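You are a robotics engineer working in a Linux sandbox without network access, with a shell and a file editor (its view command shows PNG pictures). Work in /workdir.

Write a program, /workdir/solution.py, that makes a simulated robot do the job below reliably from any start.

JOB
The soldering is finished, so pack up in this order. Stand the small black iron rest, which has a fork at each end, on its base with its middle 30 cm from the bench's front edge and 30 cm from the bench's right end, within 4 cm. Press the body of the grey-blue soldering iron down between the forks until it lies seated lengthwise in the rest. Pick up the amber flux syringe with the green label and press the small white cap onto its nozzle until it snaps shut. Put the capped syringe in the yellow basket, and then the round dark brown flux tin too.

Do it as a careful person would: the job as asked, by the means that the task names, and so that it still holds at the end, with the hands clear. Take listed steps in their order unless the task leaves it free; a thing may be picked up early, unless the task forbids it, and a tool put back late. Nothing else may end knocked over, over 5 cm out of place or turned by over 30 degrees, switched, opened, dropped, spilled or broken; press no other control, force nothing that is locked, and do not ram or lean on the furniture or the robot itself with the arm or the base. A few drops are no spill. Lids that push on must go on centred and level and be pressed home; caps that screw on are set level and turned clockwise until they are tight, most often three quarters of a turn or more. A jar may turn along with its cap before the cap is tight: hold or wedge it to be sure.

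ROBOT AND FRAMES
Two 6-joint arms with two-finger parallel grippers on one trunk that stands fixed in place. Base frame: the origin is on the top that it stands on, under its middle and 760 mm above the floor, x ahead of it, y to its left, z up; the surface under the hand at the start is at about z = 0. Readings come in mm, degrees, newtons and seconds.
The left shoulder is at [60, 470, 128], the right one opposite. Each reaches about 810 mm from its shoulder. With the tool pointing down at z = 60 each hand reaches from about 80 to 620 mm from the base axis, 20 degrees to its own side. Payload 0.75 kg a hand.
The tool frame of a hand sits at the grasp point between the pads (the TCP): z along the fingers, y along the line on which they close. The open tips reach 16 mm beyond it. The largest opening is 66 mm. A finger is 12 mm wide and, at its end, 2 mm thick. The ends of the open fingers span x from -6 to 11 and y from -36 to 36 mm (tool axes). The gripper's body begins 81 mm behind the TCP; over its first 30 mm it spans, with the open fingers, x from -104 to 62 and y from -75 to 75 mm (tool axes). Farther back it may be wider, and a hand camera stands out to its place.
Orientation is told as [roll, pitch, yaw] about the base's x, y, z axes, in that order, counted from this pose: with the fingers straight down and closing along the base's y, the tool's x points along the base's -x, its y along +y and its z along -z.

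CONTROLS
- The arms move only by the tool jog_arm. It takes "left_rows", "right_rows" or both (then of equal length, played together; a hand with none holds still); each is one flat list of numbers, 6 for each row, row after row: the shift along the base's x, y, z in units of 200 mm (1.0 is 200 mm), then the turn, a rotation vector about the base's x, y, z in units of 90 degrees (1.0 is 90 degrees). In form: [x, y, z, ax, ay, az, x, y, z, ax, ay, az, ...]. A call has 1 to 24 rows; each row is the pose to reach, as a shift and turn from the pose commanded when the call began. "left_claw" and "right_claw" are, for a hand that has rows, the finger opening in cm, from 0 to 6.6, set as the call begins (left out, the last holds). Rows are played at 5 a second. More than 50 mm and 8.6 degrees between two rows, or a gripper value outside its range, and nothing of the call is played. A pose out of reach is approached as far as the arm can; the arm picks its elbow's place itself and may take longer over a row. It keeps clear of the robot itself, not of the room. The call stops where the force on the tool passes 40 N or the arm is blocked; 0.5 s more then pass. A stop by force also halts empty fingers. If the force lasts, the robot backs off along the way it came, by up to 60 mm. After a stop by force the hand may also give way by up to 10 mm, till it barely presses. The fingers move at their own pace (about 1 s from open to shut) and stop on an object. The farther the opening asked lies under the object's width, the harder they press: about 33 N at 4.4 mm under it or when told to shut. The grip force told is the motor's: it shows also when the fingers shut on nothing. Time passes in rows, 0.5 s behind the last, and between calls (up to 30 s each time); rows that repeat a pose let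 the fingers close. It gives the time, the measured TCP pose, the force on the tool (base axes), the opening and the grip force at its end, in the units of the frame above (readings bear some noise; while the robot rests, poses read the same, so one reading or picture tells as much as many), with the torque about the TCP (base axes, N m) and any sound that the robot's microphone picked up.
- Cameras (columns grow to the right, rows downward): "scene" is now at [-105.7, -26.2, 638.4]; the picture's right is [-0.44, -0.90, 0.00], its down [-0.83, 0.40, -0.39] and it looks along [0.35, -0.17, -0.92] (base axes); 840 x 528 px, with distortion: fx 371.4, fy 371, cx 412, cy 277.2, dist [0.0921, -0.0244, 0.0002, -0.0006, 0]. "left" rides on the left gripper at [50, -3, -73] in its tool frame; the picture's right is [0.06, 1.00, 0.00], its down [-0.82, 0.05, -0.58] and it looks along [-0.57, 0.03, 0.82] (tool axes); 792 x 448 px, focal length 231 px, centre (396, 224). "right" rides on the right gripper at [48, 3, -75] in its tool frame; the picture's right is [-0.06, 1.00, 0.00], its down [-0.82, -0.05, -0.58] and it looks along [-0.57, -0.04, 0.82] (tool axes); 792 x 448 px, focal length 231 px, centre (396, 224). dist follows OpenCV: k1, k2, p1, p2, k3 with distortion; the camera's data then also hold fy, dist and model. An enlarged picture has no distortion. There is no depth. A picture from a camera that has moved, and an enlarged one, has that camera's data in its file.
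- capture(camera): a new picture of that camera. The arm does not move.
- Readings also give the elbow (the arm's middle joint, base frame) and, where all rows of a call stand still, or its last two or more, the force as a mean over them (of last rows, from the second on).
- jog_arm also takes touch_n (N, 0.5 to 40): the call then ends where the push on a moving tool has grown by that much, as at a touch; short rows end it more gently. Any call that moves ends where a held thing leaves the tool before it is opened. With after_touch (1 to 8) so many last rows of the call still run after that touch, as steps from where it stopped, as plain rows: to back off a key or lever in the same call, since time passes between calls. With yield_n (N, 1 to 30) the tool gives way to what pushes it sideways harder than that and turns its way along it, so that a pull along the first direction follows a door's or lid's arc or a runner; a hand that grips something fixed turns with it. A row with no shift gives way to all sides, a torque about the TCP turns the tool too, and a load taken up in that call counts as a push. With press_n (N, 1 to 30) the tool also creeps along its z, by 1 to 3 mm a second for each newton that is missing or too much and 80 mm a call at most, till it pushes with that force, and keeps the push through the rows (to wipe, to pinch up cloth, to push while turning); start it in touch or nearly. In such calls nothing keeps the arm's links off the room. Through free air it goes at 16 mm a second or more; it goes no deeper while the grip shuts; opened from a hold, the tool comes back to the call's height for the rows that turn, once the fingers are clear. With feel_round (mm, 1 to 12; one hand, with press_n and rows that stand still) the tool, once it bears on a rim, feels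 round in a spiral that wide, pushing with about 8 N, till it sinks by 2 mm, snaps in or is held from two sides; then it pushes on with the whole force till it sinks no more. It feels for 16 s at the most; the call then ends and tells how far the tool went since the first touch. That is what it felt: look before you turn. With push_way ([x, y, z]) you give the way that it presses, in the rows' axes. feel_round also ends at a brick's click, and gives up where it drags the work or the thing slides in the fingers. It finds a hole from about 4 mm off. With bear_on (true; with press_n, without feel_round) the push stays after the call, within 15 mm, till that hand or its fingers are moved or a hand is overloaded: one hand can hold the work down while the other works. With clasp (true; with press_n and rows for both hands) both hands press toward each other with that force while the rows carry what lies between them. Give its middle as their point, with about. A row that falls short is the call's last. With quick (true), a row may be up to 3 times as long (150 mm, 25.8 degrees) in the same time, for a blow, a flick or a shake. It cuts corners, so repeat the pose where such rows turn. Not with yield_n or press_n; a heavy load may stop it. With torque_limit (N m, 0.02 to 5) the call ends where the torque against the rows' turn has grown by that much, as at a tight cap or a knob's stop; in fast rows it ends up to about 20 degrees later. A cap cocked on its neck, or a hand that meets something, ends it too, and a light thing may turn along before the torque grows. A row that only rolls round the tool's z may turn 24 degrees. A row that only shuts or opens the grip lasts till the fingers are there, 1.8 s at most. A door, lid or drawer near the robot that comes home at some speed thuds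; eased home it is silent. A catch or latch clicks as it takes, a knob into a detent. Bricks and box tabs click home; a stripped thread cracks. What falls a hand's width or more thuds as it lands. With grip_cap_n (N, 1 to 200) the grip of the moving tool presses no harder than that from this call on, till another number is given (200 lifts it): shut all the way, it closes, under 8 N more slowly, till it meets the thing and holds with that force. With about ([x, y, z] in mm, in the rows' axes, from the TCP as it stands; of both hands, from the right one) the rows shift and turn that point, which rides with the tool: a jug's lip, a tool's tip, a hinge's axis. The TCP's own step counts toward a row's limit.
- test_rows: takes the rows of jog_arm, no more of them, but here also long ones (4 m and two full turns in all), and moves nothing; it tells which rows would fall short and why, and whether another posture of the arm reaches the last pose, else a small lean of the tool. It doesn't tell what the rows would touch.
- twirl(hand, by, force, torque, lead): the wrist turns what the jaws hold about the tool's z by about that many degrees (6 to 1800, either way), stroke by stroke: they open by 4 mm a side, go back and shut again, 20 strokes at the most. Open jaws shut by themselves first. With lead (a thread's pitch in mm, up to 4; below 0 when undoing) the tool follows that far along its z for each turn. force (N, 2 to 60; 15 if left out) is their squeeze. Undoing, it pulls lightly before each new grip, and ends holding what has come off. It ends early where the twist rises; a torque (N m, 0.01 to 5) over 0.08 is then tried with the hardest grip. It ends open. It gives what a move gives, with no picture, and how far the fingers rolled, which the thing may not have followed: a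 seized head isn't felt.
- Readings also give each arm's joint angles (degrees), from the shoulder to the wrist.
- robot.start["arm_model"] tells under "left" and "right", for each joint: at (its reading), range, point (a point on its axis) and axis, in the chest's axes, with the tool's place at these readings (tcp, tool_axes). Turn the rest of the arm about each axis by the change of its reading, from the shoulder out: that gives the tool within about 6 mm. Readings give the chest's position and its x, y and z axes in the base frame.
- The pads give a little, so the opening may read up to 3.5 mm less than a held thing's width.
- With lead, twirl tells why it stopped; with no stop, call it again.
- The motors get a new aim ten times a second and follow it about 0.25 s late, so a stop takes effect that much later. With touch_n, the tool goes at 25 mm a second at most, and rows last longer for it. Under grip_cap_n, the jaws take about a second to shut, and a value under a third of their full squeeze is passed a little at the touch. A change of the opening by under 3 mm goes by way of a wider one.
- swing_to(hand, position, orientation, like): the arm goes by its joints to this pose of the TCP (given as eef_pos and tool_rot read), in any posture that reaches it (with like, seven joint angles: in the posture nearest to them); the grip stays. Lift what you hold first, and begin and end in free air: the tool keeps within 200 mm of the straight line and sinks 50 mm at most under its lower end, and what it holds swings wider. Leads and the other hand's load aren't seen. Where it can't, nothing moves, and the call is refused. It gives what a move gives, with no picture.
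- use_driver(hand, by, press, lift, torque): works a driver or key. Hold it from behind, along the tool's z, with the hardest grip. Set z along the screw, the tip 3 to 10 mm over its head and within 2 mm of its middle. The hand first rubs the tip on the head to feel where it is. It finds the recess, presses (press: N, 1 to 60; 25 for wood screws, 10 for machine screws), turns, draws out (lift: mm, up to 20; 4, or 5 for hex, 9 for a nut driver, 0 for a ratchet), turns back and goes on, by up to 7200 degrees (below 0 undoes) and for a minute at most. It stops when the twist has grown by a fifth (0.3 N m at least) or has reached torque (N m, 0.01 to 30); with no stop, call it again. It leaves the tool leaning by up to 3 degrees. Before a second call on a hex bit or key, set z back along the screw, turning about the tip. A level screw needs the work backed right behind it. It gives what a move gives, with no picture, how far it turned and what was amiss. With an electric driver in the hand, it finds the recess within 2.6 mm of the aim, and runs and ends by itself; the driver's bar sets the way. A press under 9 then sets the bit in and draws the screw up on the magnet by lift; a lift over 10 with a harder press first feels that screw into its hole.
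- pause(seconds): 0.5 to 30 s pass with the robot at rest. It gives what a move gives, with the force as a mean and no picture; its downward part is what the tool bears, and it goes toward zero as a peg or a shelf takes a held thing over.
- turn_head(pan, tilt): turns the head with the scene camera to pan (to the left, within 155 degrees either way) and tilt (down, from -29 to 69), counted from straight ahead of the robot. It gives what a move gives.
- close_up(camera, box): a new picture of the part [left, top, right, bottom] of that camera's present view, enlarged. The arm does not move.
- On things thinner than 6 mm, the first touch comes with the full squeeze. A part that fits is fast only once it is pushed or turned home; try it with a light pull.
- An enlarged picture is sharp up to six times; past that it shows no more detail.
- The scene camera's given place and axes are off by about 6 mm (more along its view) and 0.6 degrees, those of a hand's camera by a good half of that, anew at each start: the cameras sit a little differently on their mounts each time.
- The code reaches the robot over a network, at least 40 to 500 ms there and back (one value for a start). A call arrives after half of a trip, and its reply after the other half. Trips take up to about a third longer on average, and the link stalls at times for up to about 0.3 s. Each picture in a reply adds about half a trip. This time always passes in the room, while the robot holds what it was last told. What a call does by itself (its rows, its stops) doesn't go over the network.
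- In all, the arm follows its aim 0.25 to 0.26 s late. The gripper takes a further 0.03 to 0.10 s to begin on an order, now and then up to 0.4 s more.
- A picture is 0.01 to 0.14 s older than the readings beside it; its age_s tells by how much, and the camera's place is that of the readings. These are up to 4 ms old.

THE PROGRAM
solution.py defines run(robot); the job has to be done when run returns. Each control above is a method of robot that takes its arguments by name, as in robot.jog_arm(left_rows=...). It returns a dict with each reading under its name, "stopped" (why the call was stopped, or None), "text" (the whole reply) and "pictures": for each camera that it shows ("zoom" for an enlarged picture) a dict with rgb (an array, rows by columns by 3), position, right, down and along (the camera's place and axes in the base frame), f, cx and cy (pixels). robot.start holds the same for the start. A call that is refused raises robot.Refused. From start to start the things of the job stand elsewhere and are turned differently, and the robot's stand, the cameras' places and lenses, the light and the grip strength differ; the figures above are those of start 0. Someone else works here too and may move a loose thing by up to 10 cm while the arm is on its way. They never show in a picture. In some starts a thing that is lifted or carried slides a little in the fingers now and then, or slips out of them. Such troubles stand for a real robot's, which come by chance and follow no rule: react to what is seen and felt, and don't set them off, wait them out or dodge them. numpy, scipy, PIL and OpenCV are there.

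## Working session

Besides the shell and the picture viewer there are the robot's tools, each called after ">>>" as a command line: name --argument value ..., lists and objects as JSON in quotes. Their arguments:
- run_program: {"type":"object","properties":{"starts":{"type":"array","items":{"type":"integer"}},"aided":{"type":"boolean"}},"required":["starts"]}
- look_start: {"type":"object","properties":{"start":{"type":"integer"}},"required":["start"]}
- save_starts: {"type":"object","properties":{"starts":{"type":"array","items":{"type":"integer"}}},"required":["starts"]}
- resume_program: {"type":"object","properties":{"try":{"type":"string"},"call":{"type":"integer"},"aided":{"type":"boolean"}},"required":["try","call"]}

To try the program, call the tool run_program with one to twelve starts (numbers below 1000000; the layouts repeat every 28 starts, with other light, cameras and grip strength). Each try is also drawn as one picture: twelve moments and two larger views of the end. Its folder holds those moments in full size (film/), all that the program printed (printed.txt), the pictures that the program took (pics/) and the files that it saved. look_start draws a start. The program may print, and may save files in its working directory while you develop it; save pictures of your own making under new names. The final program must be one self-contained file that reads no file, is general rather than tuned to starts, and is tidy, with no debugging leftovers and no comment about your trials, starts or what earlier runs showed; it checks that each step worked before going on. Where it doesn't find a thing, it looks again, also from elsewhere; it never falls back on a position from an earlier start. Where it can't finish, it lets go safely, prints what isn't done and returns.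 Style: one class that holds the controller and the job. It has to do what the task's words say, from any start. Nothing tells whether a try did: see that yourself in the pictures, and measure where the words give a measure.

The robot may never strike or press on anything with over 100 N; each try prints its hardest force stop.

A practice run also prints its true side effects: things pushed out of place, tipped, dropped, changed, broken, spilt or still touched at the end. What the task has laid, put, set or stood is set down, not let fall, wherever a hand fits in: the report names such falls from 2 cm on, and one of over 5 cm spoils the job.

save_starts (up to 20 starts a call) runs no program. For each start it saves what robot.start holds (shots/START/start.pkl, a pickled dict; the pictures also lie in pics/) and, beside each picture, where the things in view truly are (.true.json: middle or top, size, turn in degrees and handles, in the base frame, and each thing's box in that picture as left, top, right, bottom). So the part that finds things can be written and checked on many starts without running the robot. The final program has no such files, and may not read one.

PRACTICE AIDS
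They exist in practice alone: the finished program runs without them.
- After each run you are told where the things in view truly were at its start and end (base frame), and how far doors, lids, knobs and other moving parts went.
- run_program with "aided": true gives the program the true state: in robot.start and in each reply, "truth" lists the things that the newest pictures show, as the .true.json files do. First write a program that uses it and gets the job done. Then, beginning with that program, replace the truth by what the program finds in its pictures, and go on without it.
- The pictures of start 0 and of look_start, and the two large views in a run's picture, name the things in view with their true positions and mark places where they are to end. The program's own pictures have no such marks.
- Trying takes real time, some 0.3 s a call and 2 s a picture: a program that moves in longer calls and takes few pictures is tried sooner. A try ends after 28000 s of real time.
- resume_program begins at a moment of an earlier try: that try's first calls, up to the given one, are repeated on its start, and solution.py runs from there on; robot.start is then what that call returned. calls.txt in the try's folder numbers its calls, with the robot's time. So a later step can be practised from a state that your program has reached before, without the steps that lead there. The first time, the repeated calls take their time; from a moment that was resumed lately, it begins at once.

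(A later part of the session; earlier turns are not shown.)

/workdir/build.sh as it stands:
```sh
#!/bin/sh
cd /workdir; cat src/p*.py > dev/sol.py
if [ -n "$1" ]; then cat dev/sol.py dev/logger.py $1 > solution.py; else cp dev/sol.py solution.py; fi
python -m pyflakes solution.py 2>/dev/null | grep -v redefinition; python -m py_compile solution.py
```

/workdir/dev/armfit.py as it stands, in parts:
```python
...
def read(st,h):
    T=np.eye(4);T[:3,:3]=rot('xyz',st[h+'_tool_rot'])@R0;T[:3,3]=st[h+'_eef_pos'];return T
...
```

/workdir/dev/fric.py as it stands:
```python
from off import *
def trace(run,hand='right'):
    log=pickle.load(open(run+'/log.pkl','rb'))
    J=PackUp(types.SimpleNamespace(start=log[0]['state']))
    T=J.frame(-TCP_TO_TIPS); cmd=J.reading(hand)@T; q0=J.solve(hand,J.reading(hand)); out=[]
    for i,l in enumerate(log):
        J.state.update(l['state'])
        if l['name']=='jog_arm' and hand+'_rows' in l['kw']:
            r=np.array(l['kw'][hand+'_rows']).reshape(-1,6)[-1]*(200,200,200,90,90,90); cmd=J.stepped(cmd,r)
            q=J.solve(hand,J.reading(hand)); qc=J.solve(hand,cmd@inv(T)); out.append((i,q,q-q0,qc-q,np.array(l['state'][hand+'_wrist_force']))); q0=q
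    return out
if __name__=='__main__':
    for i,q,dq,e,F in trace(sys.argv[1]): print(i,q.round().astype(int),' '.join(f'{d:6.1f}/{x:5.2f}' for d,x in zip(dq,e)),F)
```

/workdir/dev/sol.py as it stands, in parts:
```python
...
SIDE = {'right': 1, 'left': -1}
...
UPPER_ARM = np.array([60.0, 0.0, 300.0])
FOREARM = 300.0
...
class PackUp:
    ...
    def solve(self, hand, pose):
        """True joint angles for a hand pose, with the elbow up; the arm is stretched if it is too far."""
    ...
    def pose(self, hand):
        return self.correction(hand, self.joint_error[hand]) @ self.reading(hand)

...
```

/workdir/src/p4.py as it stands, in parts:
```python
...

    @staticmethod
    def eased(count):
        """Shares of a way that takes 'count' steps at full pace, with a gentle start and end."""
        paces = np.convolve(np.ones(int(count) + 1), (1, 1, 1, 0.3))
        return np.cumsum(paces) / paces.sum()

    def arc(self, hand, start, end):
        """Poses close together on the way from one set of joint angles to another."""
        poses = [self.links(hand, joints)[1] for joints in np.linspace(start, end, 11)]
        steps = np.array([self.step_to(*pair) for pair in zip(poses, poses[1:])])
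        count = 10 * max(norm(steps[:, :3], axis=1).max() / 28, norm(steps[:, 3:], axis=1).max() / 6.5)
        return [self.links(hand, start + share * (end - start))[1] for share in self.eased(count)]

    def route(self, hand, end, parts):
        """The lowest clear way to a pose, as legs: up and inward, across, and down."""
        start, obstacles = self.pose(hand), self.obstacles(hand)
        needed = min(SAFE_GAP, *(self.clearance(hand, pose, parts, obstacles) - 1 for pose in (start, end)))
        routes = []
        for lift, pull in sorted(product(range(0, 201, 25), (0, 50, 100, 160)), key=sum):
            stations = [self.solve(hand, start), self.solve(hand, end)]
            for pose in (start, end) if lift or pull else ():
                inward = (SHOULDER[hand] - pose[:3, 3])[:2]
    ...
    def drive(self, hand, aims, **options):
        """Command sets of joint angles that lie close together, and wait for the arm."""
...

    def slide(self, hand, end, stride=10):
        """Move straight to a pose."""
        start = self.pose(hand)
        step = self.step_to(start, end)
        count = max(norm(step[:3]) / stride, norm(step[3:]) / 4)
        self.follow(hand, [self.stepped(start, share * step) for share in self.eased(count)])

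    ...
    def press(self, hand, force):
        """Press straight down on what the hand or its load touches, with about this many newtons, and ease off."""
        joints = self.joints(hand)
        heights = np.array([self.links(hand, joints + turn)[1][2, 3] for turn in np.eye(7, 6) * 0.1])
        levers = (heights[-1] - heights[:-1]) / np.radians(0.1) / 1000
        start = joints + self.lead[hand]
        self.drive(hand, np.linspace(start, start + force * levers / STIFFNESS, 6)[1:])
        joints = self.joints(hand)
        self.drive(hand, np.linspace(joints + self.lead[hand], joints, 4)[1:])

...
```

```bash
cd /workdir; tail -n +22 runs/012_start0/dev.txt | sed 's/  */ /g' | cut -c1-260
```

```text
[29 t44] claw right 64 -> 65.9 0.0 at [ 95. -243.8 152.1]
[30 t49] travel right [ 368.6 -120.4 45.8] rpy[180. 0. 167.4] q [48. 27. 84. 0. 69. 61.] left [ 3.4 1.2 8.3 1.2 0. -0.9]
[31 t51] slide right [3.4 1.2 8.3] left [ 0.1 -0.1 3.2 0.6 -0.2 0.2] F [-2.5, -2.6, -7.2] 
[32 t53] slide right [ 0.1 -0.1 3.2] left [-0.7 0. 2.1 -0. -0. 0.3] F [12.9, 15.4, -2.4] 
[33 t53] register right True [-1.6 1.9 -9.1 -1. 0.2 0.1]
[33 t53] fit rest ['right'] [ 366.4 -121. -2.8] rpy[ 0.2 -0.1 167.4] q0.73 moved [-0.2 -1.1 -2.8 -0.2 0.1 0.1] true [365.0, -118.0, 14.0] 167.0 0
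[34 t56] slide right [ 0.7 -2.9 -18.6] left [-0.4 -0.2 -1.6 -0.3 0. -0. ] F [1.5, 2.7, 5.4] 
[35 t56] register right False [0. 0. 0. 0. 0. 0.]
[35 t56] fit rest ['right'] [ 366.4 -121. -2.9] rpy[ 0.4 -0.1 167.4] q0.69 moved [ 0. -0. -0.1 -0.2 0. -0. ] true [365.0, -118.0, 14.0] 167.0 0
[36 t59] slide right [ -0.4 -0.2 -19.7] left [-0.3 2. 0.6 0.1 0.1 -0.1] F [0.7, 0.6, 3.9] 
[37 t61] slide right [-0.3 2. 0.6] left [ 0.5 1.5 0.9 0.1 -0.2 0. ] F [-2.5, -4.0, 2.9] 
[38 t64] slide right [0.5 1.5 0.9] left [-0.6 -0.2 0.4 -0.1 0. 0.1] F [-9.9, -11.1, 2.7] 
[39 t65] claw right 0 -> 43.5 32.8 at [ 370.1 -120.6 -2.7]
[40 t68] slide right [ 0. 0. 45.] left [ 0.7 -1. 6.1 0.2 -0.2 -0.1] F [-0.4, 0.1, -11.7] 
[41 t68] register right True [ 0.5 -1.1 0.2 0.4 0.3 -0.2]
[41 t68] fit rest ['right'] [ 366.7 -120.8 36.3] rpy[ 0.7 -0.4 167.5] q0.68 moved [ 0.5 0.3 0. -0.5 -0.2 0.2] true [364.0, -117.0, 53.0] 168.0 0
[43 t78] travel right [ 234. -221.7 30.2] rpy[179.4 0.1 -0.1] q [ 56. 1. 126. -0. 54. -124.] left [ 0.6 0.8 -9.3 3. -1.9 0.2]
[44 t80] slide right [ 0.6 0.8 -19.3] left [ 0.6 -0.7 -2. -0. -0.1 -0. ] F [0.6, 1.1, 5.2] 
[45 t82] slide right [ 0.6 -0.7 -2. ] left [-0.6 -0.5 -0.1 -0.3 0.2 -0.4] F [0.1, 1.5, 5.2] 
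[46 t82] register right True [1.3 0.5 2.3 0.2 0.2 0.3]
[46 t82] fit rest ['right'] [ 238.5 -220.6 22.9] rpy[ 0.1 -0.1 0.7] q0.67 moved [-0.4 -0.6 0.5 -0.4 -0.1 -0. ] true [237.0, -219.0, 36.0] 1.0 0
[47 t85] slide right [-1.5 -0.3 -9.9] left [ 0. 0.2 -0.4 -0.2 0.1 -0.2] F [1.3, 1.0, 5.5] 
[48 t88] slide right [ 0. 0.2 -14.4] left [ 0.4 0.2 -1.2 -0.2 0.2 -0.1] F [-0.3, -1.1, 12.4] 
[50 t92] pressed [-0.3 -0. -0.1 0.2 -0.5 0.1] [-1.1, -4.2, 12.0] [2.5, 2.9, 4.9]
[51 t94] claw right 60 -> 60.5 0.1 at [ 234.3 -221.1 -0.4]
[52 t97] slide right [ 0. 0. 45.] left [ 0.6 -1. 2.2 -0.2 -0.3 0.1] F [-0.1, 1.4, -9.3] 
[53 t97] register right True [ 0.1 -0.1 0.2 -0. -0.1 -0.1]
[53 t97] fit rest ['right'] [ 236.2 -220.8 0.2] rpy[-0.1 0.2 0.1] q0.71 moved [-0.8 0.2 0.2 -0.1 0.2 0.1] true [235.0, -219.0, 14.0] 0.0 0
[54 t100] claw right 40 -> 40.5 0.0 at [ 234.5 -220. 43.5]
[55 t104] travel right [ 35.9 -246.2 48. ] rpy[180. 0. -83.] q [ 96. -15. 139. 0. 56. -1.] left [-1.9 2.1 -1.3 1.9 0.8 -0.5]
[56 t106] slide right [-1.9 2.1 -1.3] left [ 0.6 0.7 -0.5 0.2 0.4 0.1] F [-0.8, 11.6, -1.7] 
[57 t106] register right True [-1.8 -1.5 1.5 1.1 -0. 0.1]
[57 t106] fit iron ['right'] [ 37.1 -254.5 7. ] rpy[ 0. 0.1 97. ] q0.85 moved [ 0.1 0.6 -1.5 -0.1 0. 0. ] true [32.0, -224.0, 9.0] 97.0 0
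[58 t110] slide right [ 2.5 2.9 -30.6] left [ 0.8 -0.2 -1.5 -0.3 0.1 0.3] F [-2.0, 0.5, 7.1] 
[59 t110] register right True [-0.6 0.3 -0.6 -0.1 0. 0. ]
[59 t110] fit iron ['right'] [ 36.8 -253.2 6.7] rpy[ 0.1 0.3 96.9] q0.78 moved [-0.3 1.2 -0.3 -0.1 0. -0.1] true [32.0, -224.0, 9.0] 97.0 0
[60 t113] slide right [ 1.1 0.8 -19.2] left [-0.2 0.3 0.9 -0.1 -0.2 -0. ] F [-1.9, 1.3, 6.6] 
[61 t115] claw right 0 -> 19.0 32.8 at [ 35.8 -245.1 -0.3]
[62 t118] slide right [ 0. 0. 45.] left [-0.8 0.1 2.6 0.7 -0.2 -0.1] F [0.1, 1.3, -12.3] 
[63 t118] register right True [ 0.5 0.2 0.3 -0.1 -0.1 -0.1]
[63 t118] fit iron ['right'] [ 38.2 -252.7 49.3] rpy[ 0.8 0.6 96.8] q0.81 moved [ 0.1 0.2 -0.1 0.4 0.6 -0.1] true [34.0, -224.0, 51.0] 97.0 1
[64 t124] travel right [ 225.2 -220.7 49.9] rpy[-179.5 -0.5 -179.8] q [ 56. -2. 124. 0. 58. 55.] left [ 2.3 -0.1 -0.2 1.3 0.8 -0.1]
[65 t126] slide right [ 2.3 -0.1 -10.2] left [-0.2 1.2 -0.2 0.6 0.3 0.1] F [0.0, 1.5, 5.5] 
[66 t126] register right True [ 1.5 -0.4 -2.7 -0.3 -0.2 0.1]
[66 t126] fit iron ['right'] [ 217.3 -222.8 44.8] rpy[-1.4 -0.5 0.2] q0.76 moved [-1.7 -0.5 0.5 -0.4 -0.2 0.1] true [246.0, -221.0, 46.0] 0.0 2
[67 t126] register right True [ 0.1 0.1 0. -0. 0. -0. ]
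[67 t126] fit rest ['right'] [ 236.8 -220.7 -0.3] rpy[-0.2 -0.1 0. ] q0.86 moved [ 0.5 0. -0.5 -0. -0.3 -0.1] true [235.0, -219.0, 14.0] 0.0 0
[68 t130] slide right [ 0.2 2.2 -5.7] left [-0.1 -0. -0.1 -0.1 -0.1 0.3] F [0.0, 1.1, 5.7] 
[69 t132] slide right [ -0.1 -0. -14.1] left [-0.5 -0.2 -0.4 -0.1 -0.1 0.1] F [-0.5, 0.6, 8.5] 
[71 t136] pressed [ 0.9 0.1 -1.1 0.4 0.1 0.1] [2.5, 4.9, 26.6] [-0.5, 3.6, 0.2]
[72 t138] claw right 36 -> 36.1 0.0 at [ 228.6 -220.2 17.8]
[73 t141] slide right [ 0. 0. 45.] left [ 0.3 -1. 0.9 -0. -0.1 -0.2] F [-0.7, 1.6, -10.0] 
[74 t141] register right True [ 0. -0.1 0.3 -0. 0.1 -0.1]
[74 t141] fit iron ['right'] [ 218. -220.3 25.5] rpy[-0.2 -0.2 0.2] q0.86 moved [ 0.3 0.4 -0.7 0. -0. 0.2] true [247.0, -219.0, 27.0] 0.0 0
[75 t145] travel right [ 230. -360. 178.2] rpy[-180. 0. -147.] q [ 33. -29. 124. 0. 85. -0.] left [-0.1 -1.3 -1.3 -0.4 -0.9 0.3]
[75 t145] ease 1
[76 t147] claw left 38 -> 37.9 0.2 at [226.5 361.7 181.3]
[78 t156] travel left [ 121.4 -164.7 49.5] rpy[180. 28. 98.9] q [85. 42. 61. -2. 49. 5.] left [-2.7 -3.1 17.8 -1.3 0.3 -0.2]
[79 t158] slide left [-2.7 -3.1 17.8] left [ 0.4 0.4 10.2 -0.8 0. -0. ] F [0.0, 5.5, -7.3] 
[79 t158] Traceback (most recent call last):
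 File "solution.py", line 870, in run
 main(J)
 ~~~~^^^
 File "solution.py", line 914, in main
 J.pick('left', 'syringe', grip)
 ~~~~~~^^^^^^^^^^^^^^^^^^^^^^^^^
 File "solution.py", line 769, in pick
 self.settle(hand, self.raised(self.places[name] @ grip, height), 2.5)
 ~~~~~~~~~~~^^^^^^^^^^^^^^^^^^^^^^^^^^^^^^^^^^^^^^^^^^^^^^^^^^^^^^^^^^
 File "solution.py", line 709, in settle
 self.require(norm(self.step_to(self.pose(hand), pose)[:3]) < 9, f'the {hand} hand is held up')
 ~~~~~~~~~~~~^^^^^^^^^^^^^^^^^^^^^^^^^^^^^^^^^^^^^^^^^^^^^^^^^^^^^^^^^^^^^^^^^^^^^^^^^^^^^^^^^^
 File "solution.py", line 735, in require
 raise RuntimeError(trouble)
RuntimeError: the left hand is held up

[79 t158] cpu 17.331248809
```

```bash
cd /workdir; cat > dev/t8.py <<'E'
from fric import *
for s in (0,5,8):
  for hand in SIDE:
    T=trace(f'runs/010_start{s}',hand); X=[];E=[]
    for i,q,dq,e,F in T:
        a=np.radians(q[1]); b=a+np.radians(q[2]); c=b+np.radians(q[4])
        if q[2]>50 and abs(dq[1])>.25 and abs(dq[2])>.25: X.append([1,(60*np.cos(a)+300*np.sin(a))/1000,.3*np.sin(b)+.06*np.sin(c),np.sign(dq[1]),np.sign(dq[2]),np.sin(c),np.sign(dq[4])]);E.append(e)
    X=np.array(X);E=np.array(E); r=X[:,1]+X[:,2]
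    def ls(A,y): A=np.array(A).T; w=np.linalg.lstsq(A,y,rcond=None)[0]; return w,(A@w-y).std().round(2)
    print(s,hand,'q1',*ls([X[:,0],r,X[:,3],X[:,3]*r],E[:,1]),'q2',*ls([X[:,0],r,X[:,4]],E[:,2]),'q4',*ls([X[:,0],X[:,5],X[:,6]],E[:,4]))
E
python dev/t8.py
```

```text
0 right q1 [ 1.06 -4.05  0.42  1.55] 0.09 q2 [ 0.19 -1.63  0.43] 0.11 q4 [-0.1   2.15  0.32] 0.25
0 left q1 [  3.34 -10.03   2.5   -5.63] 0.06 q2 [ 0.31 -2.51  0.51] 0.13 q4 [-0.06  0.58  0.27] 0.13
5 right q1 [ 1.43 -4.28  0.12  1.85] 0.14 q2 [ 0.04 -1.5   0.32] 0.13 q4 [-0.02  0.57  0.29] 0.33
5 left q1 [  3.33 -11.88   2.06  -3.71] 0.16 q2 [-0.97  2.03  0.35] 0.17 q4 [0.04 0.73 0.32] 0.09
8 right q1 [ 1.3  -4.66  0.25  2.12] 0.15 q2 [-0.03 -1.1   0.49] 0.17 q4 [ 0.15 -4.38  0.18] 0.3
8 left q1 [-0.03 -0.48 -0.27  3.37] 0.11 q2 [ 0.21 -1.83  0.47] 0.15 q4 [-0.01 -0.29  0.21] 0.09
```

```bash
cd /workdir; python - <<'E'
p=open('src/p4.py').read()
a=p.index('    @staticmethod\n    def friction('); b=p.index('    def slide(')
p=p[:a]+'''    @staticmethod
    def dead_band(joints):
        """The least and the greatest lead of each joint's command at which friction holds the joint still."""
        shoulder, forearm = np.radians(np.cumsum(joints[1:3]))
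        reach = (UPPER_ARM @ (np.cos(shoulder), 0, np.sin(shoulder)) + FOREARM * np.sin(forearm)) / 1000
        sag = np.array([0, 1.25 - 4.3 * reach, 0.1 - 1.4 * reach, 0, 0, 0])
        friction = np.array([0.1, 0.25 + 1.9 * reach, 0.42, 0.22, 0.26, 0.05])
        return sag - friction, sag + friction

    def follow(self, hand, poses):
        """Move through poses that lie close together, leading each joint by its sag and friction."""
        path = np.array([self.solve(hand, pose) for pose in (self.pose(hand), *poses)])
        path += self.joints(hand) - path[0]
        leads = [np.clip(self.lead[hand], *self.dead_band(path[0]))]
        for before, joints in zip(path, path[1:]):
            leads.append(np.clip(leads[-1] + 12 * (joints - before), *self.dead_band(joints)))
        self.lead[hand] = leads[0]
        self.drive(hand, path[1:] + leads[1:])
        self.lead[hand] = np.where(np.ptp(path, axis=0) > 0.5, leads[-1], self.lead[hand])

'''+p[b:]
p=p.replace("np.linspace(joints + self.lead[hand], joints, 4)[1:])","joints + np.linspace(self.lead[hand], np.mean(self.dead_band(joints), axis=0), 4)[1:])")
p=p.replace("[:3]) < 9, f'the {hand} hand is held up')","[:3]) < 13, f'the {hand} hand is held up')")
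open('src/p4.py','w').write(p)
E
./build.sh dev/e1.py
```

```text
(no output)
```

>>> run_program --starts '[0]' --aided true

```text
start 0: the program ran to its end; ended at 275 s after 145 calls; force stops 1, the hardest at 40 N; side effects: flux syringe is still touched; flux syringe/cap is still touched; picture: runs/013_start0/film.png
truly, at the start (base frame, mm): soldering iron rest middle [365.0, -118.0, 14.0], turned 167.0 degrees; cordless soldering iron middle [32.0, -224.0, 9.0], turned 97.0 degrees; iron rest top [359.0, -117.0, 18.0], turned 167.0 degrees; flux syringe middle [121.0, -166.0, 9.0], turned -81.0 degrees; yellow basket middle [275.0, 120.0, 47.0], turned -90.0 degrees; burnt flux tin middle [115.0, 11.0, 5.0], turned -12.0 degrees; yellow tester screwdriver middle [408.0, 471.0, 9.0], turned 40.0 degrees; green precision screwdriver middle [475.0, 421.0, 10.0], turned -6.0 degrees; power bank button middle [364.0, -395.0, 19.0], slid to -0.0 (shut 0.0, open 2.0); charging board middle [280.0, -370.0, 3.0], turned -90.0 degrees; yellow precision screwdriver middle [471.0, 465.0, 10.0], turned -156.0 degrees; black SIM tray middle [461.0, 480.0, 3.0], turned 118.0 degrees; thin grey flex strip middle [470.0, 400.0, 3.0], turned -16.0 degrees; blue rear housing middle [426.0, 590.0, 10.0], turned 48.0 degrees; silver SIM tray middle [512.0, 437.0, 3.0], turned -134.0 degrees; volume key middle [517.0, 508.0, 3.0], turned 86.0 degrees
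truly, at the end (base frame, mm): soldering iron rest middle [236.0, -219.0, 14.0], turned 0.0 degrees; repair bench top [294.0, 117.0, 0.0], turned -90.0 degrees; cordless soldering iron middle [247.0, -220.0, 27.0], turned 1.0 degrees; iron rest top [242.0, -219.0, 18.0], turned 0.0 degrees; flux syringe middle [50.0, 74.0, 43.0], turned -32.0 degrees; yellow basket middle [275.0, 120.0, 47.0], turned -90.0 degrees; burnt flux tin middle [115.0, 11.0, 5.0], turned -12.0 degrees; syringe cap middle [52.0, 71.0, 91.0], turned 29.0 degrees; black wallet middle [246.0, 67.0, 104.0], turned -84.0 degrees; amber tape roll middle [253.0, 68.0, 30.0], turned -88.0 degrees; dark rubber block middle [276.0, 116.0, 101.0], turned -87.0 degrees; blue pry tool middle [255.0, 144.0, 9.0], turned -90.0 degrees; glue carton middle [280.0, 68.0, 49.0], turned -86.0 degrees; swab carton middle [282.0, 110.0, 49.0], turned -93.0 degrees; long tweezers middle [294.0, 196.0, 98.0], turned -92.0 degrees; red opened phone middle [260.0, 300.0, 4.0], turned 0.0 degrees
truly, parts that move: power bank button slides from 0 (shut) to 2 (open) mm: -0 at the start, -0 to -0 on the way, -0 at the end; charger power button slides from 0 (shut) to 2 (open) mm: -0 at the start, -0 to -0 on the way, -0 at the end; soldering iron power button slides from 0 (shut) to 2 (open) mm: -0 at the start, -0 to -0 on the way, -0 at the end; hot plate dial turns from -50 (shut) to 50 (open) degrees: -50 at the start, -50 to -50 on the way, -50 at the end; charger lid turns from 0 (shut) to 105 (open) degrees: -0 at the start, -0 to -0 on the way, -0 at the end; hot plate power button slides from 0 (shut) to 2 (open) mm: -0 at the start, -0 to -0 on the way, -0 at the end
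RuntimeError: the right arm was stopped: stopped in row 7 (right hand): the force on the tool passed its limit at 40 N (the readings are from after the stop); the commanded pose is now the measured one
```

```bash
cd /workdir; f=runs/013_start0/dev.txt; awk '/ease/{p=1} p||/travel/' $f | sed 's/  */ /g' | cut -c1-330
```

```text
[23 t29] travel left [100. 240. 148.2] rpy[180. 0. 90.] q [ 80. -22. 124. -0. 78. -10.] left [ 1.9 0.5 -2.3 0.4 -0.3 0.1]
[25 t34] travel left [230. 360. 178.2] rpy[180. 0. 147.] q [ 33. -29. 124. -0. 85. -0.] left [ 1.5 0.3 0.4 -0.4 -0.7 -0.2]
[26 t38] travel right [ 100. -240. 148.2] rpy[180. 0. -90.] q [ 80. -22. 124. 0. 78. -10.] left [ 0.4 -0.2 0.2 0.4 -0.8 0.1]
[29 t46] travel right [ 368.4 -120.3 45.8] rpy[180. 0. 167.4] q [48. 27. 84. 0. 69. 61.] left [ 0.2 -1. -0.2 0.5 1.2 -0.5]
[41 t72] travel right [ 236.6 -222.3 30. ] rpy[179.6 -0.2 0.1] q [ 55. 1. 126. -0. 53. -125.] left [ 0.9 1.2 -1.3 1.9 -0.9 0.2]
[52 t94] travel right [ 35.8 -246.2 48. ] rpy[180. 0. -83.] q [ 96. -15. 139. 0. 56. -1.] left [0.3 2.7 0.5 1.7 0.6 0.3]
[61 t112] travel right [ 225.5 -220.7 50.6] rpy[-178.7 -0.9 -179.4] q [ 56. -1. 124. -0. 59. 55.] left [ 2.4 -1.1 -0.2 0.5 0.3 0.3]
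[72 t133] travel right [ 230. -360. 178.2] rpy[-180. 0. -147.] q [ 33. -29. 124. 0. 85. -0.] left [-0.3 -0.5 -0.1 -0.5 -0.9 0.2]
[72 t133] ease 1
[73 t134] claw left 38 -> 37.9 0.1 at [226.9 361.5 179. ]
[75 t142] travel left [ 121.5 -165.4 49.5] rpy[180. 28. 98.8] q [85. 43. 60. -2. 49. 5.] left [-4.2 0.9 2.8 0.6 0.3 -0.1]
[76 t144] slide left [-4.2 0.9 2.8] left [-0.1 0.2 0.9 0.1 -0.3 0.1] F [-0.4, 16.4, -3.6] 
[77 t144] register left True [ 5.5 -2.2 3.1 0.1 -0.3 0.1]
[77 t144] fit syringe ['left'] [ 121.9 -167.5 8.1] rpy[ 0. 0.1 98.7] q0.73 moved [ 0.1 -0.2 -0.9 -0.1 -0. -0.1] true [121.0, -166.0, 9.0] -81.0 90
[78 t148] slide left [ -5.6 2.1 -30.2] left [ 1.7 -0.1 -1.5 -0.3 -0.2 0.2] F [1.5, -5.2, 5.6] 
[79 t148] register left True [ 0.4 0.5 0.3 -0. 0. 0. ]
[79 t148] fit syringe ['left'] [ 122. -167.4 8.2] rpy[ 0. 0.2 98.7] q0.79 moved [ 0.2 0.1 0.1 -0.1 -0. -0. ] true [121.0, -166.0, 9.0] -81.0 90
[80 t151] slide left [ 1.4 -0.4 -19.7] left [ 0.2 -0.3 1.1 -0.2 0.1 -0.2] F [0.1, -6.8, 5.4] 
[81 t153] slide left [ 0.2 -0.3 1.1] left [ 0.3 -0.2 1.4 0.3 -0.2 0.1] F [0.3, -15.7, -1.4] 
[82 t154] slide left [ 0.3 -0.2 1.4] left [-0.6 -0.7 1.3 0.2 0.1 0. ] F [-1.1, 11.7, -0.3] 
[83 t156] slide left [-0.6 -0.7 1.3] left [ 0.4 -0.7 -0.5 -0.2 0. -0. ] F [-2.1, 23.0, -0.2] 
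[84 t158] claw left 0 -> 15.7 32.7 at [ 121.2 -165.1 4.4]
[85 t161] slide left [ 0. 0. 45.] left [ 0.2 1.3 -2.1 0.3 -0.2 -0.4] F [1.0, 3.1, -8.2] 
[86 t161] register left True [-0.5 -0.4 -0.6 0. -0. 0. ]
[86 t161] fit syringe ['left'] [ 121.2 -169.9 54.5] rpy[ 0.7 1.1 99.2] q0.70 moved [-0.2 -0.8 -0.2 -0.7 0.4 0. ] true [120.0, -168.0, 55.0] -99.0 91
[86 t161] load [-4.5 0.2 -1.7] rpy[-179.5 27.2 -0. ]
[86 t161] 203 [(np.float64(0.1), np.float64(45.66521926537541), 50, 70, 330), (np.float64(0.1), np.float64(44.15513080852301), 170, 70, 345), (np.float64(0.1), np.float64(44.09301344950008), 20, 70, 330), (np.float64(0.1), np.float64(43.42211077881157), -10, 70, 195), (np.float64(0.1), np.float64(42.74386706963398), 80, 70, 330)
[90 t189] travel left [53.2 68.4 76.2] rpy[-179.9 -62.8 -30.6] q [120. 18. 120. -71. 70. -46.] left [ 0.3 -0.5 2.9 -0.1 0.2 0.1]
[91 t191] slide left [ 0.3 -0.5 -13.1] left [-0.6 -0.1 -0.3 0.1 -0.2 -0.2] F [-3.2, -3.0, 4.4] 
[92 t191] register left True [ 5.8 5.7 -2.7 1.6 0.4 -0.2]
[92 t191] fit syringe ['left'] [54.7 75.3 53.7] rpy[ 60.3 -89.2 -89.4] q0.71 moved [-1.6 -0.6 -1. -0.6 -0.6 1. ] true [53.0, 77.0, 54.0] -31.0 1
[93 t194] slide left [-4.7 -5.3 -3.7] left [-0.4 1. -0.1 0.1 -0. -0. ] F [4.6, 9.7, 4.1] 
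[94 t195] slide left [-0.4 1. -0.1] left [-0.8 -1. 0.8 -0.3 0.1 -0.2] F [-3.6, -8.3, -4.4] 
[95 t197] slide left [-0.8 -1. 0.8] left [ 0.1 -0.9 0.7 -0.2 -0.1 -0.1] F [-1.4, -3.9, -6.9] 
[96 t199] slide left [ 0.1 -0.9 0.7] left [ 0.4 0.3 -1.7 0.3 0. -0. ] F [2.8, 3.3, -6.3] 
[97 t202] slide left [ 0.4 0.3 -9.7] left [-0.2 -0.1 -0.4 0.5 -0.1 0.2] F [-1.2, -0.6, 5.6] 
[99 t206] pressed [ 0.3 0. -0.5 -0. -0.2 -0.5] [0.7, 2.6, 8.6] [0.0, -3.1, -1.3]
[100 t207] claw right 33 -> 33.0 0.0 at [ 228.5 -360.9 179.5]
[101 t212] travel right [ 221.1 -101.4 48.5] rpy[-180. 0. -120.] q [ 66. 16. 101. 0. 63. 6.] left [-2.3 -2.8 0.4 -0.5 0.2 0. ]
[102 t214] slide right [-2.3 -2.8 0.4] left [ 1.1 -0. 0.8 0.3 -0.1 0. ] F [6.8, 14.5, -4.0] 
[103 t214] register right True [-0.9 -1.1 -0.5 0. 0.3 -0.1]
[103 t214] fit cap ['right'] [ 221.4 -100.9 5.5] rpy[ -0. 0.1 180. ] q0.84 moved [ 0.3 0.5 -0.5 0. -0.1 0. ] true [220.0, -100.0, 6.0] -90.0 0
[104 t217] slide right [ 2.3 1.6 -26.2] left [-0.1 0.7 -1.2 0.1 -0. 0.1] F [0.4, 1.3, 6.0] 
[105 t217] register right True [-0.4 0.3 0.1 0.1 -0. 0.1]
[105 t217] fit cap ['right'] [ 221.7 -100.5 4.7] rpy[ 0. 0.1 180. ] q0.89 moved [ 0.3 0.4 -0.8 -0. -0. -0. ] true [220.0, -100.0, 6.0] -90.0 0
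[106 t220] slide right [ 0.6 0.8 -20. ] left [ 0.2 0.7 1. -0.1 0. 0. ] F [-1.9, -1.8, 3.8] 
[107 t222] slide right [0.2 0.7 1. ] left [ 0.5 0.9 0.6 0.3 0. -0.2] F [-3.9, -12.9, 1.2] 
[108 t224] slide right [0.5 0.9 0.6] left [ 1.2 -1.5 -0.3 -0.1 -0.2 0. ] F [-3.8, -8.4, 0.1] 
[109 t226] slide right [ 1.2 -1.5 -0.3] left [-0. -0.6 -0.1 -0. -0. -0.2] F [1.7, 6.8, -5.0] 
[110 t227] claw right 0 -> 11.9 33.1 at [222.2 -99.9 2.4]
[111 t230] slide right [ 0. 0. 45.] left [-0.6 -0.5 0.1 -0.1 -0.2 0.1] F [-0.7, 0.1, -9.4] 
[112 t230] register right True [ 0.3 -0.4 -0. 0.2 -0.1 0. ]
[112 t230] fit cap ['right'] [ 224.3 -100. 48.1] rpy[ -2.9 -3.1 -179.3] q0.84 moved [ 1.7 0.4 -1.4 2.6 3.1 0.7] true [222.0, -100.0, 52.0] -87.0 1
[112 t230] load [-0.4 -1.2 -1. ] rpy[177.5 3.2 59.4]
[112 t230] [(8, np.float64(-89.0), 0), (1, np.float64(-104.0), 15), (-10, np.float64(-119.0), 30), (-9, np.float64(-134.0), 45), (1, np.float64(-149.0), 60), (2, np.float64(-164.0), 75), (-8, np.float64(-179.0), 90), (3, np.float64(-166.0), 105), (11, np.float64(-151.0), 120), (14, np.float64(-136.0), 135), (11, np.float64(-121.
[113 t236] travel right [ 50.7 70. 123. ] rpy[180. 0. -15.] q [ 91. 41. 44. 0. 95. -74.] left [-1.7 -1.4 -1. 0.4 -0.2 0.2]
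[114 t238] slide right [ -1.6 -1.1 -14. ] left [ 0.4 0.1 -1.3 -0.1 -0.1 -0.1] F [-1.6, 27.8, 3.7] 
[115 t238] register right True [ 0.4 -2.8 0.6 -0.3 0.2 -0.4]
[116 t238] fit syringe ['right'] [49.8 72.3 42.7] rpy[ 8.6 -89.3 -38.8] q0.80 moved [-1.4 0.6 -0.2 0.4 0.9 0. ] true [49.0, 73.0, 43.0] -32.0 0
[116 t238] fit cap ['right'] [ 49.6 68.4 112.7] rpy[ -3. -3.4 -74.7] q0.86 moved [-1.1 -0.2 -0.1 -0.1 0.2 -0. ] true [51.0, 68.0, 117.0] 18.0 1
[119 t242] slide right [ 0.7 3.4 -14. ] left [ 0.7 0.4 1.1 0.2 -0.3 0.2] F [0.0, 2.8, 6.2] 
[120 t242] register right True [-0.1 -0.1 -0.1 -0. 0.1 0.1]
[121 t242] fit syringe ['right'] [50. 72.3 42.6] rpy[ 10.7 -89.4 -40.9] q0.78 moved [ 0.1 -0. -0.1 -0. -0. -0. ] true [49.0, 73.0, 44.0] -32.0 0
[121 t242] fit cap ['right'] [49.7 71.5 97.2] rpy[ -3.5 -3.6 -74.6] q0.80 moved [ 0.1 0.1 -0.4 -0.4 0.4 -0. ] true [51.0, 72.0, 101.0] 18.0 1
[124 t246] slide right [ 0.7 0.4 -2.6] left [-0. 0.3 4.4 0.2 0.2 -0.2] F [0.9, 8.3, 0.5] 
[125 t248] slide right [-0. 0.3 4.4] left [ 1. -0.6 -4.2 -0.3 -0.2 -0.1] F [-1.0, 13.2, -3.7] 
[126 t250] slide right [ 1. -0.6 -4.2] left [-1.2 1.5 1.4 0.1 0.3 -0.1] F [-0.3, 1.9, 3.9] 
[127 t252] slide right [-1.2 1.5 1.4] left [ 0. 1.4 1.6 0.6 -0. -0.1] F [1.0, -26.5, -4.9] 
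[128 t254] slide right [-0.1 1.5 -5.3] left [-0.1 1.3 -0.2 0.5 0. -0.2] F [-0.3, 10.9, -0.1] 
[130 t258] pressed 5 [-0.1 -1.8 -0.5 -0.2 -0.1 0.1] [-0.5, 10.9, 4.4] [0.3, -7.7, -1.9]
[132 t258] {'name': 'syringe cap', 'centre': [51.0, 71.0, 92.0], 'size': [13.0, 13.0, 12.0], 'yaw': 19.0, 'tilt': 1, 'foot_top_z': [86.0, 98.0]} {'name': 'flux syringe', 'centre': [50.0, 74.0, 43.0], 'size': [18.0, 24.0, 86.0], 'yaw': -32.0, 'tilt': 1, 'foot_top_z': [0.0, 86.0]}
[134 t263] pressed 10 [ 0.2 -2.1 -0.8 -0.1 -0.1 0.1] [1.3, -14.2, 4.1] [-0.3, -6.9, -1.8]
[136 t263] {'name': 'syringe cap', 'centre': [51.0, 71.0, 92.0], 'size': [13.0, 13.0, 12.0], 'yaw': 20.0, 'tilt': 0, 'foot_top_z': [86.0, 98.0]} {'name': 'flux syringe', 'centre': [50.0, 74.0, 43.0], 'size': [18.0, 24.0, 86.0], 'yaw': -32.0, 'tilt': 0, 'foot_top_z': [0.0, 86.0]}
[138 t268] pressed 15 [ 0.3 -1.8 -1.2 0.4 -0.2 0.1] [1.1, -10.5, 10.6] [-1.3, 24.3, 9.4]
[140 t268] {'name': 'syringe cap', 'centre': [51.0, 72.0, 91.0], 'size': [13.0, 13.0, 12.0], 'yaw': 21.0, 'tilt': 1, 'foot_top_z': [85.0, 98.0]} {'name': 'flux syringe', 'centre': [50.0, 74.0, 43.0], 'size': [18.0, 24.0, 86.0], 'yaw': -32.0, 'tilt': 0, 'foot_top_z': [0.0, 86.0]}
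[142 t272] pressed 22 [ 0.5 -1.8 -2.4 0.5 -0.2 0.1] [-0.4, -2.5, 18.7] [-1.3, 23.4, 9.4]
[144 t272] {'name': 'syringe cap', 'centre': [52.0, 72.0, 91.0], 'size': [13.0, 13.0, 12.0], 'yaw': 29.0, 'tilt': 2, 'foot_top_z': [85.0, 98.0]} {'name': 'flux syringe', 'centre': [50.0, 74.0, 43.0], 'size': [18.0, 24.0, 86.0], 'yaw': -32.0, 'tilt': 0, 'foot_top_z': [0.0, 86.0]}
[145 t275] jog_arm TEXT ['stops so far: 1, the hardest at 40 N', 'stopped in row 7 (right hand): the force on the tool passed its limit at 40 N (the readings are from after the stop); the commanded pose is now the measured one'] stopped in row 7 (right hand): the force on the tool passed its limit at 40 N (the readings are from 
[145 t275] Traceback (most recent call last):
 File "solution.py", line 872, in run
 main(J)
 ~~~~^^^
 File "solution.py", line 951, in main
 J.press('right', force)
 ~~~~~~~^^^^^^^^^^^^^^^^
 File "solution.py", line 719, in press
 self.drive(hand, np.linspace(start, start + force * levers / STIFFNESS, 6)[1:])
 ~~~~~~~~~~^^^^^^^^^^^^^^^^^^^^^^^^^^^^^^^^^^^^^^^^^^^^^^^^^^^^^^^^^^^^^^^^^^^^^
 File "solution.py", line 673, in drive
 self.require(not stopped, f'the {hand} arm was stopped: {stopped}')
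 ~~~~~~~~~~~~^^^^^^^^^^^^^^^^^^^^^^^^^^^^^^^^^^^^^^^^^^^^^^^^^^^^^^^
 File "solution.py", line 737, in require
 raise RuntimeError(trouble)
RuntimeError: the right arm was stopped: stopped in row 7 (right hand): the force on the tool passed its limit at 40 N (the readings are from after the stop); the commanded pose is now the measured one

[145 t275] cpu 32.028352747
```

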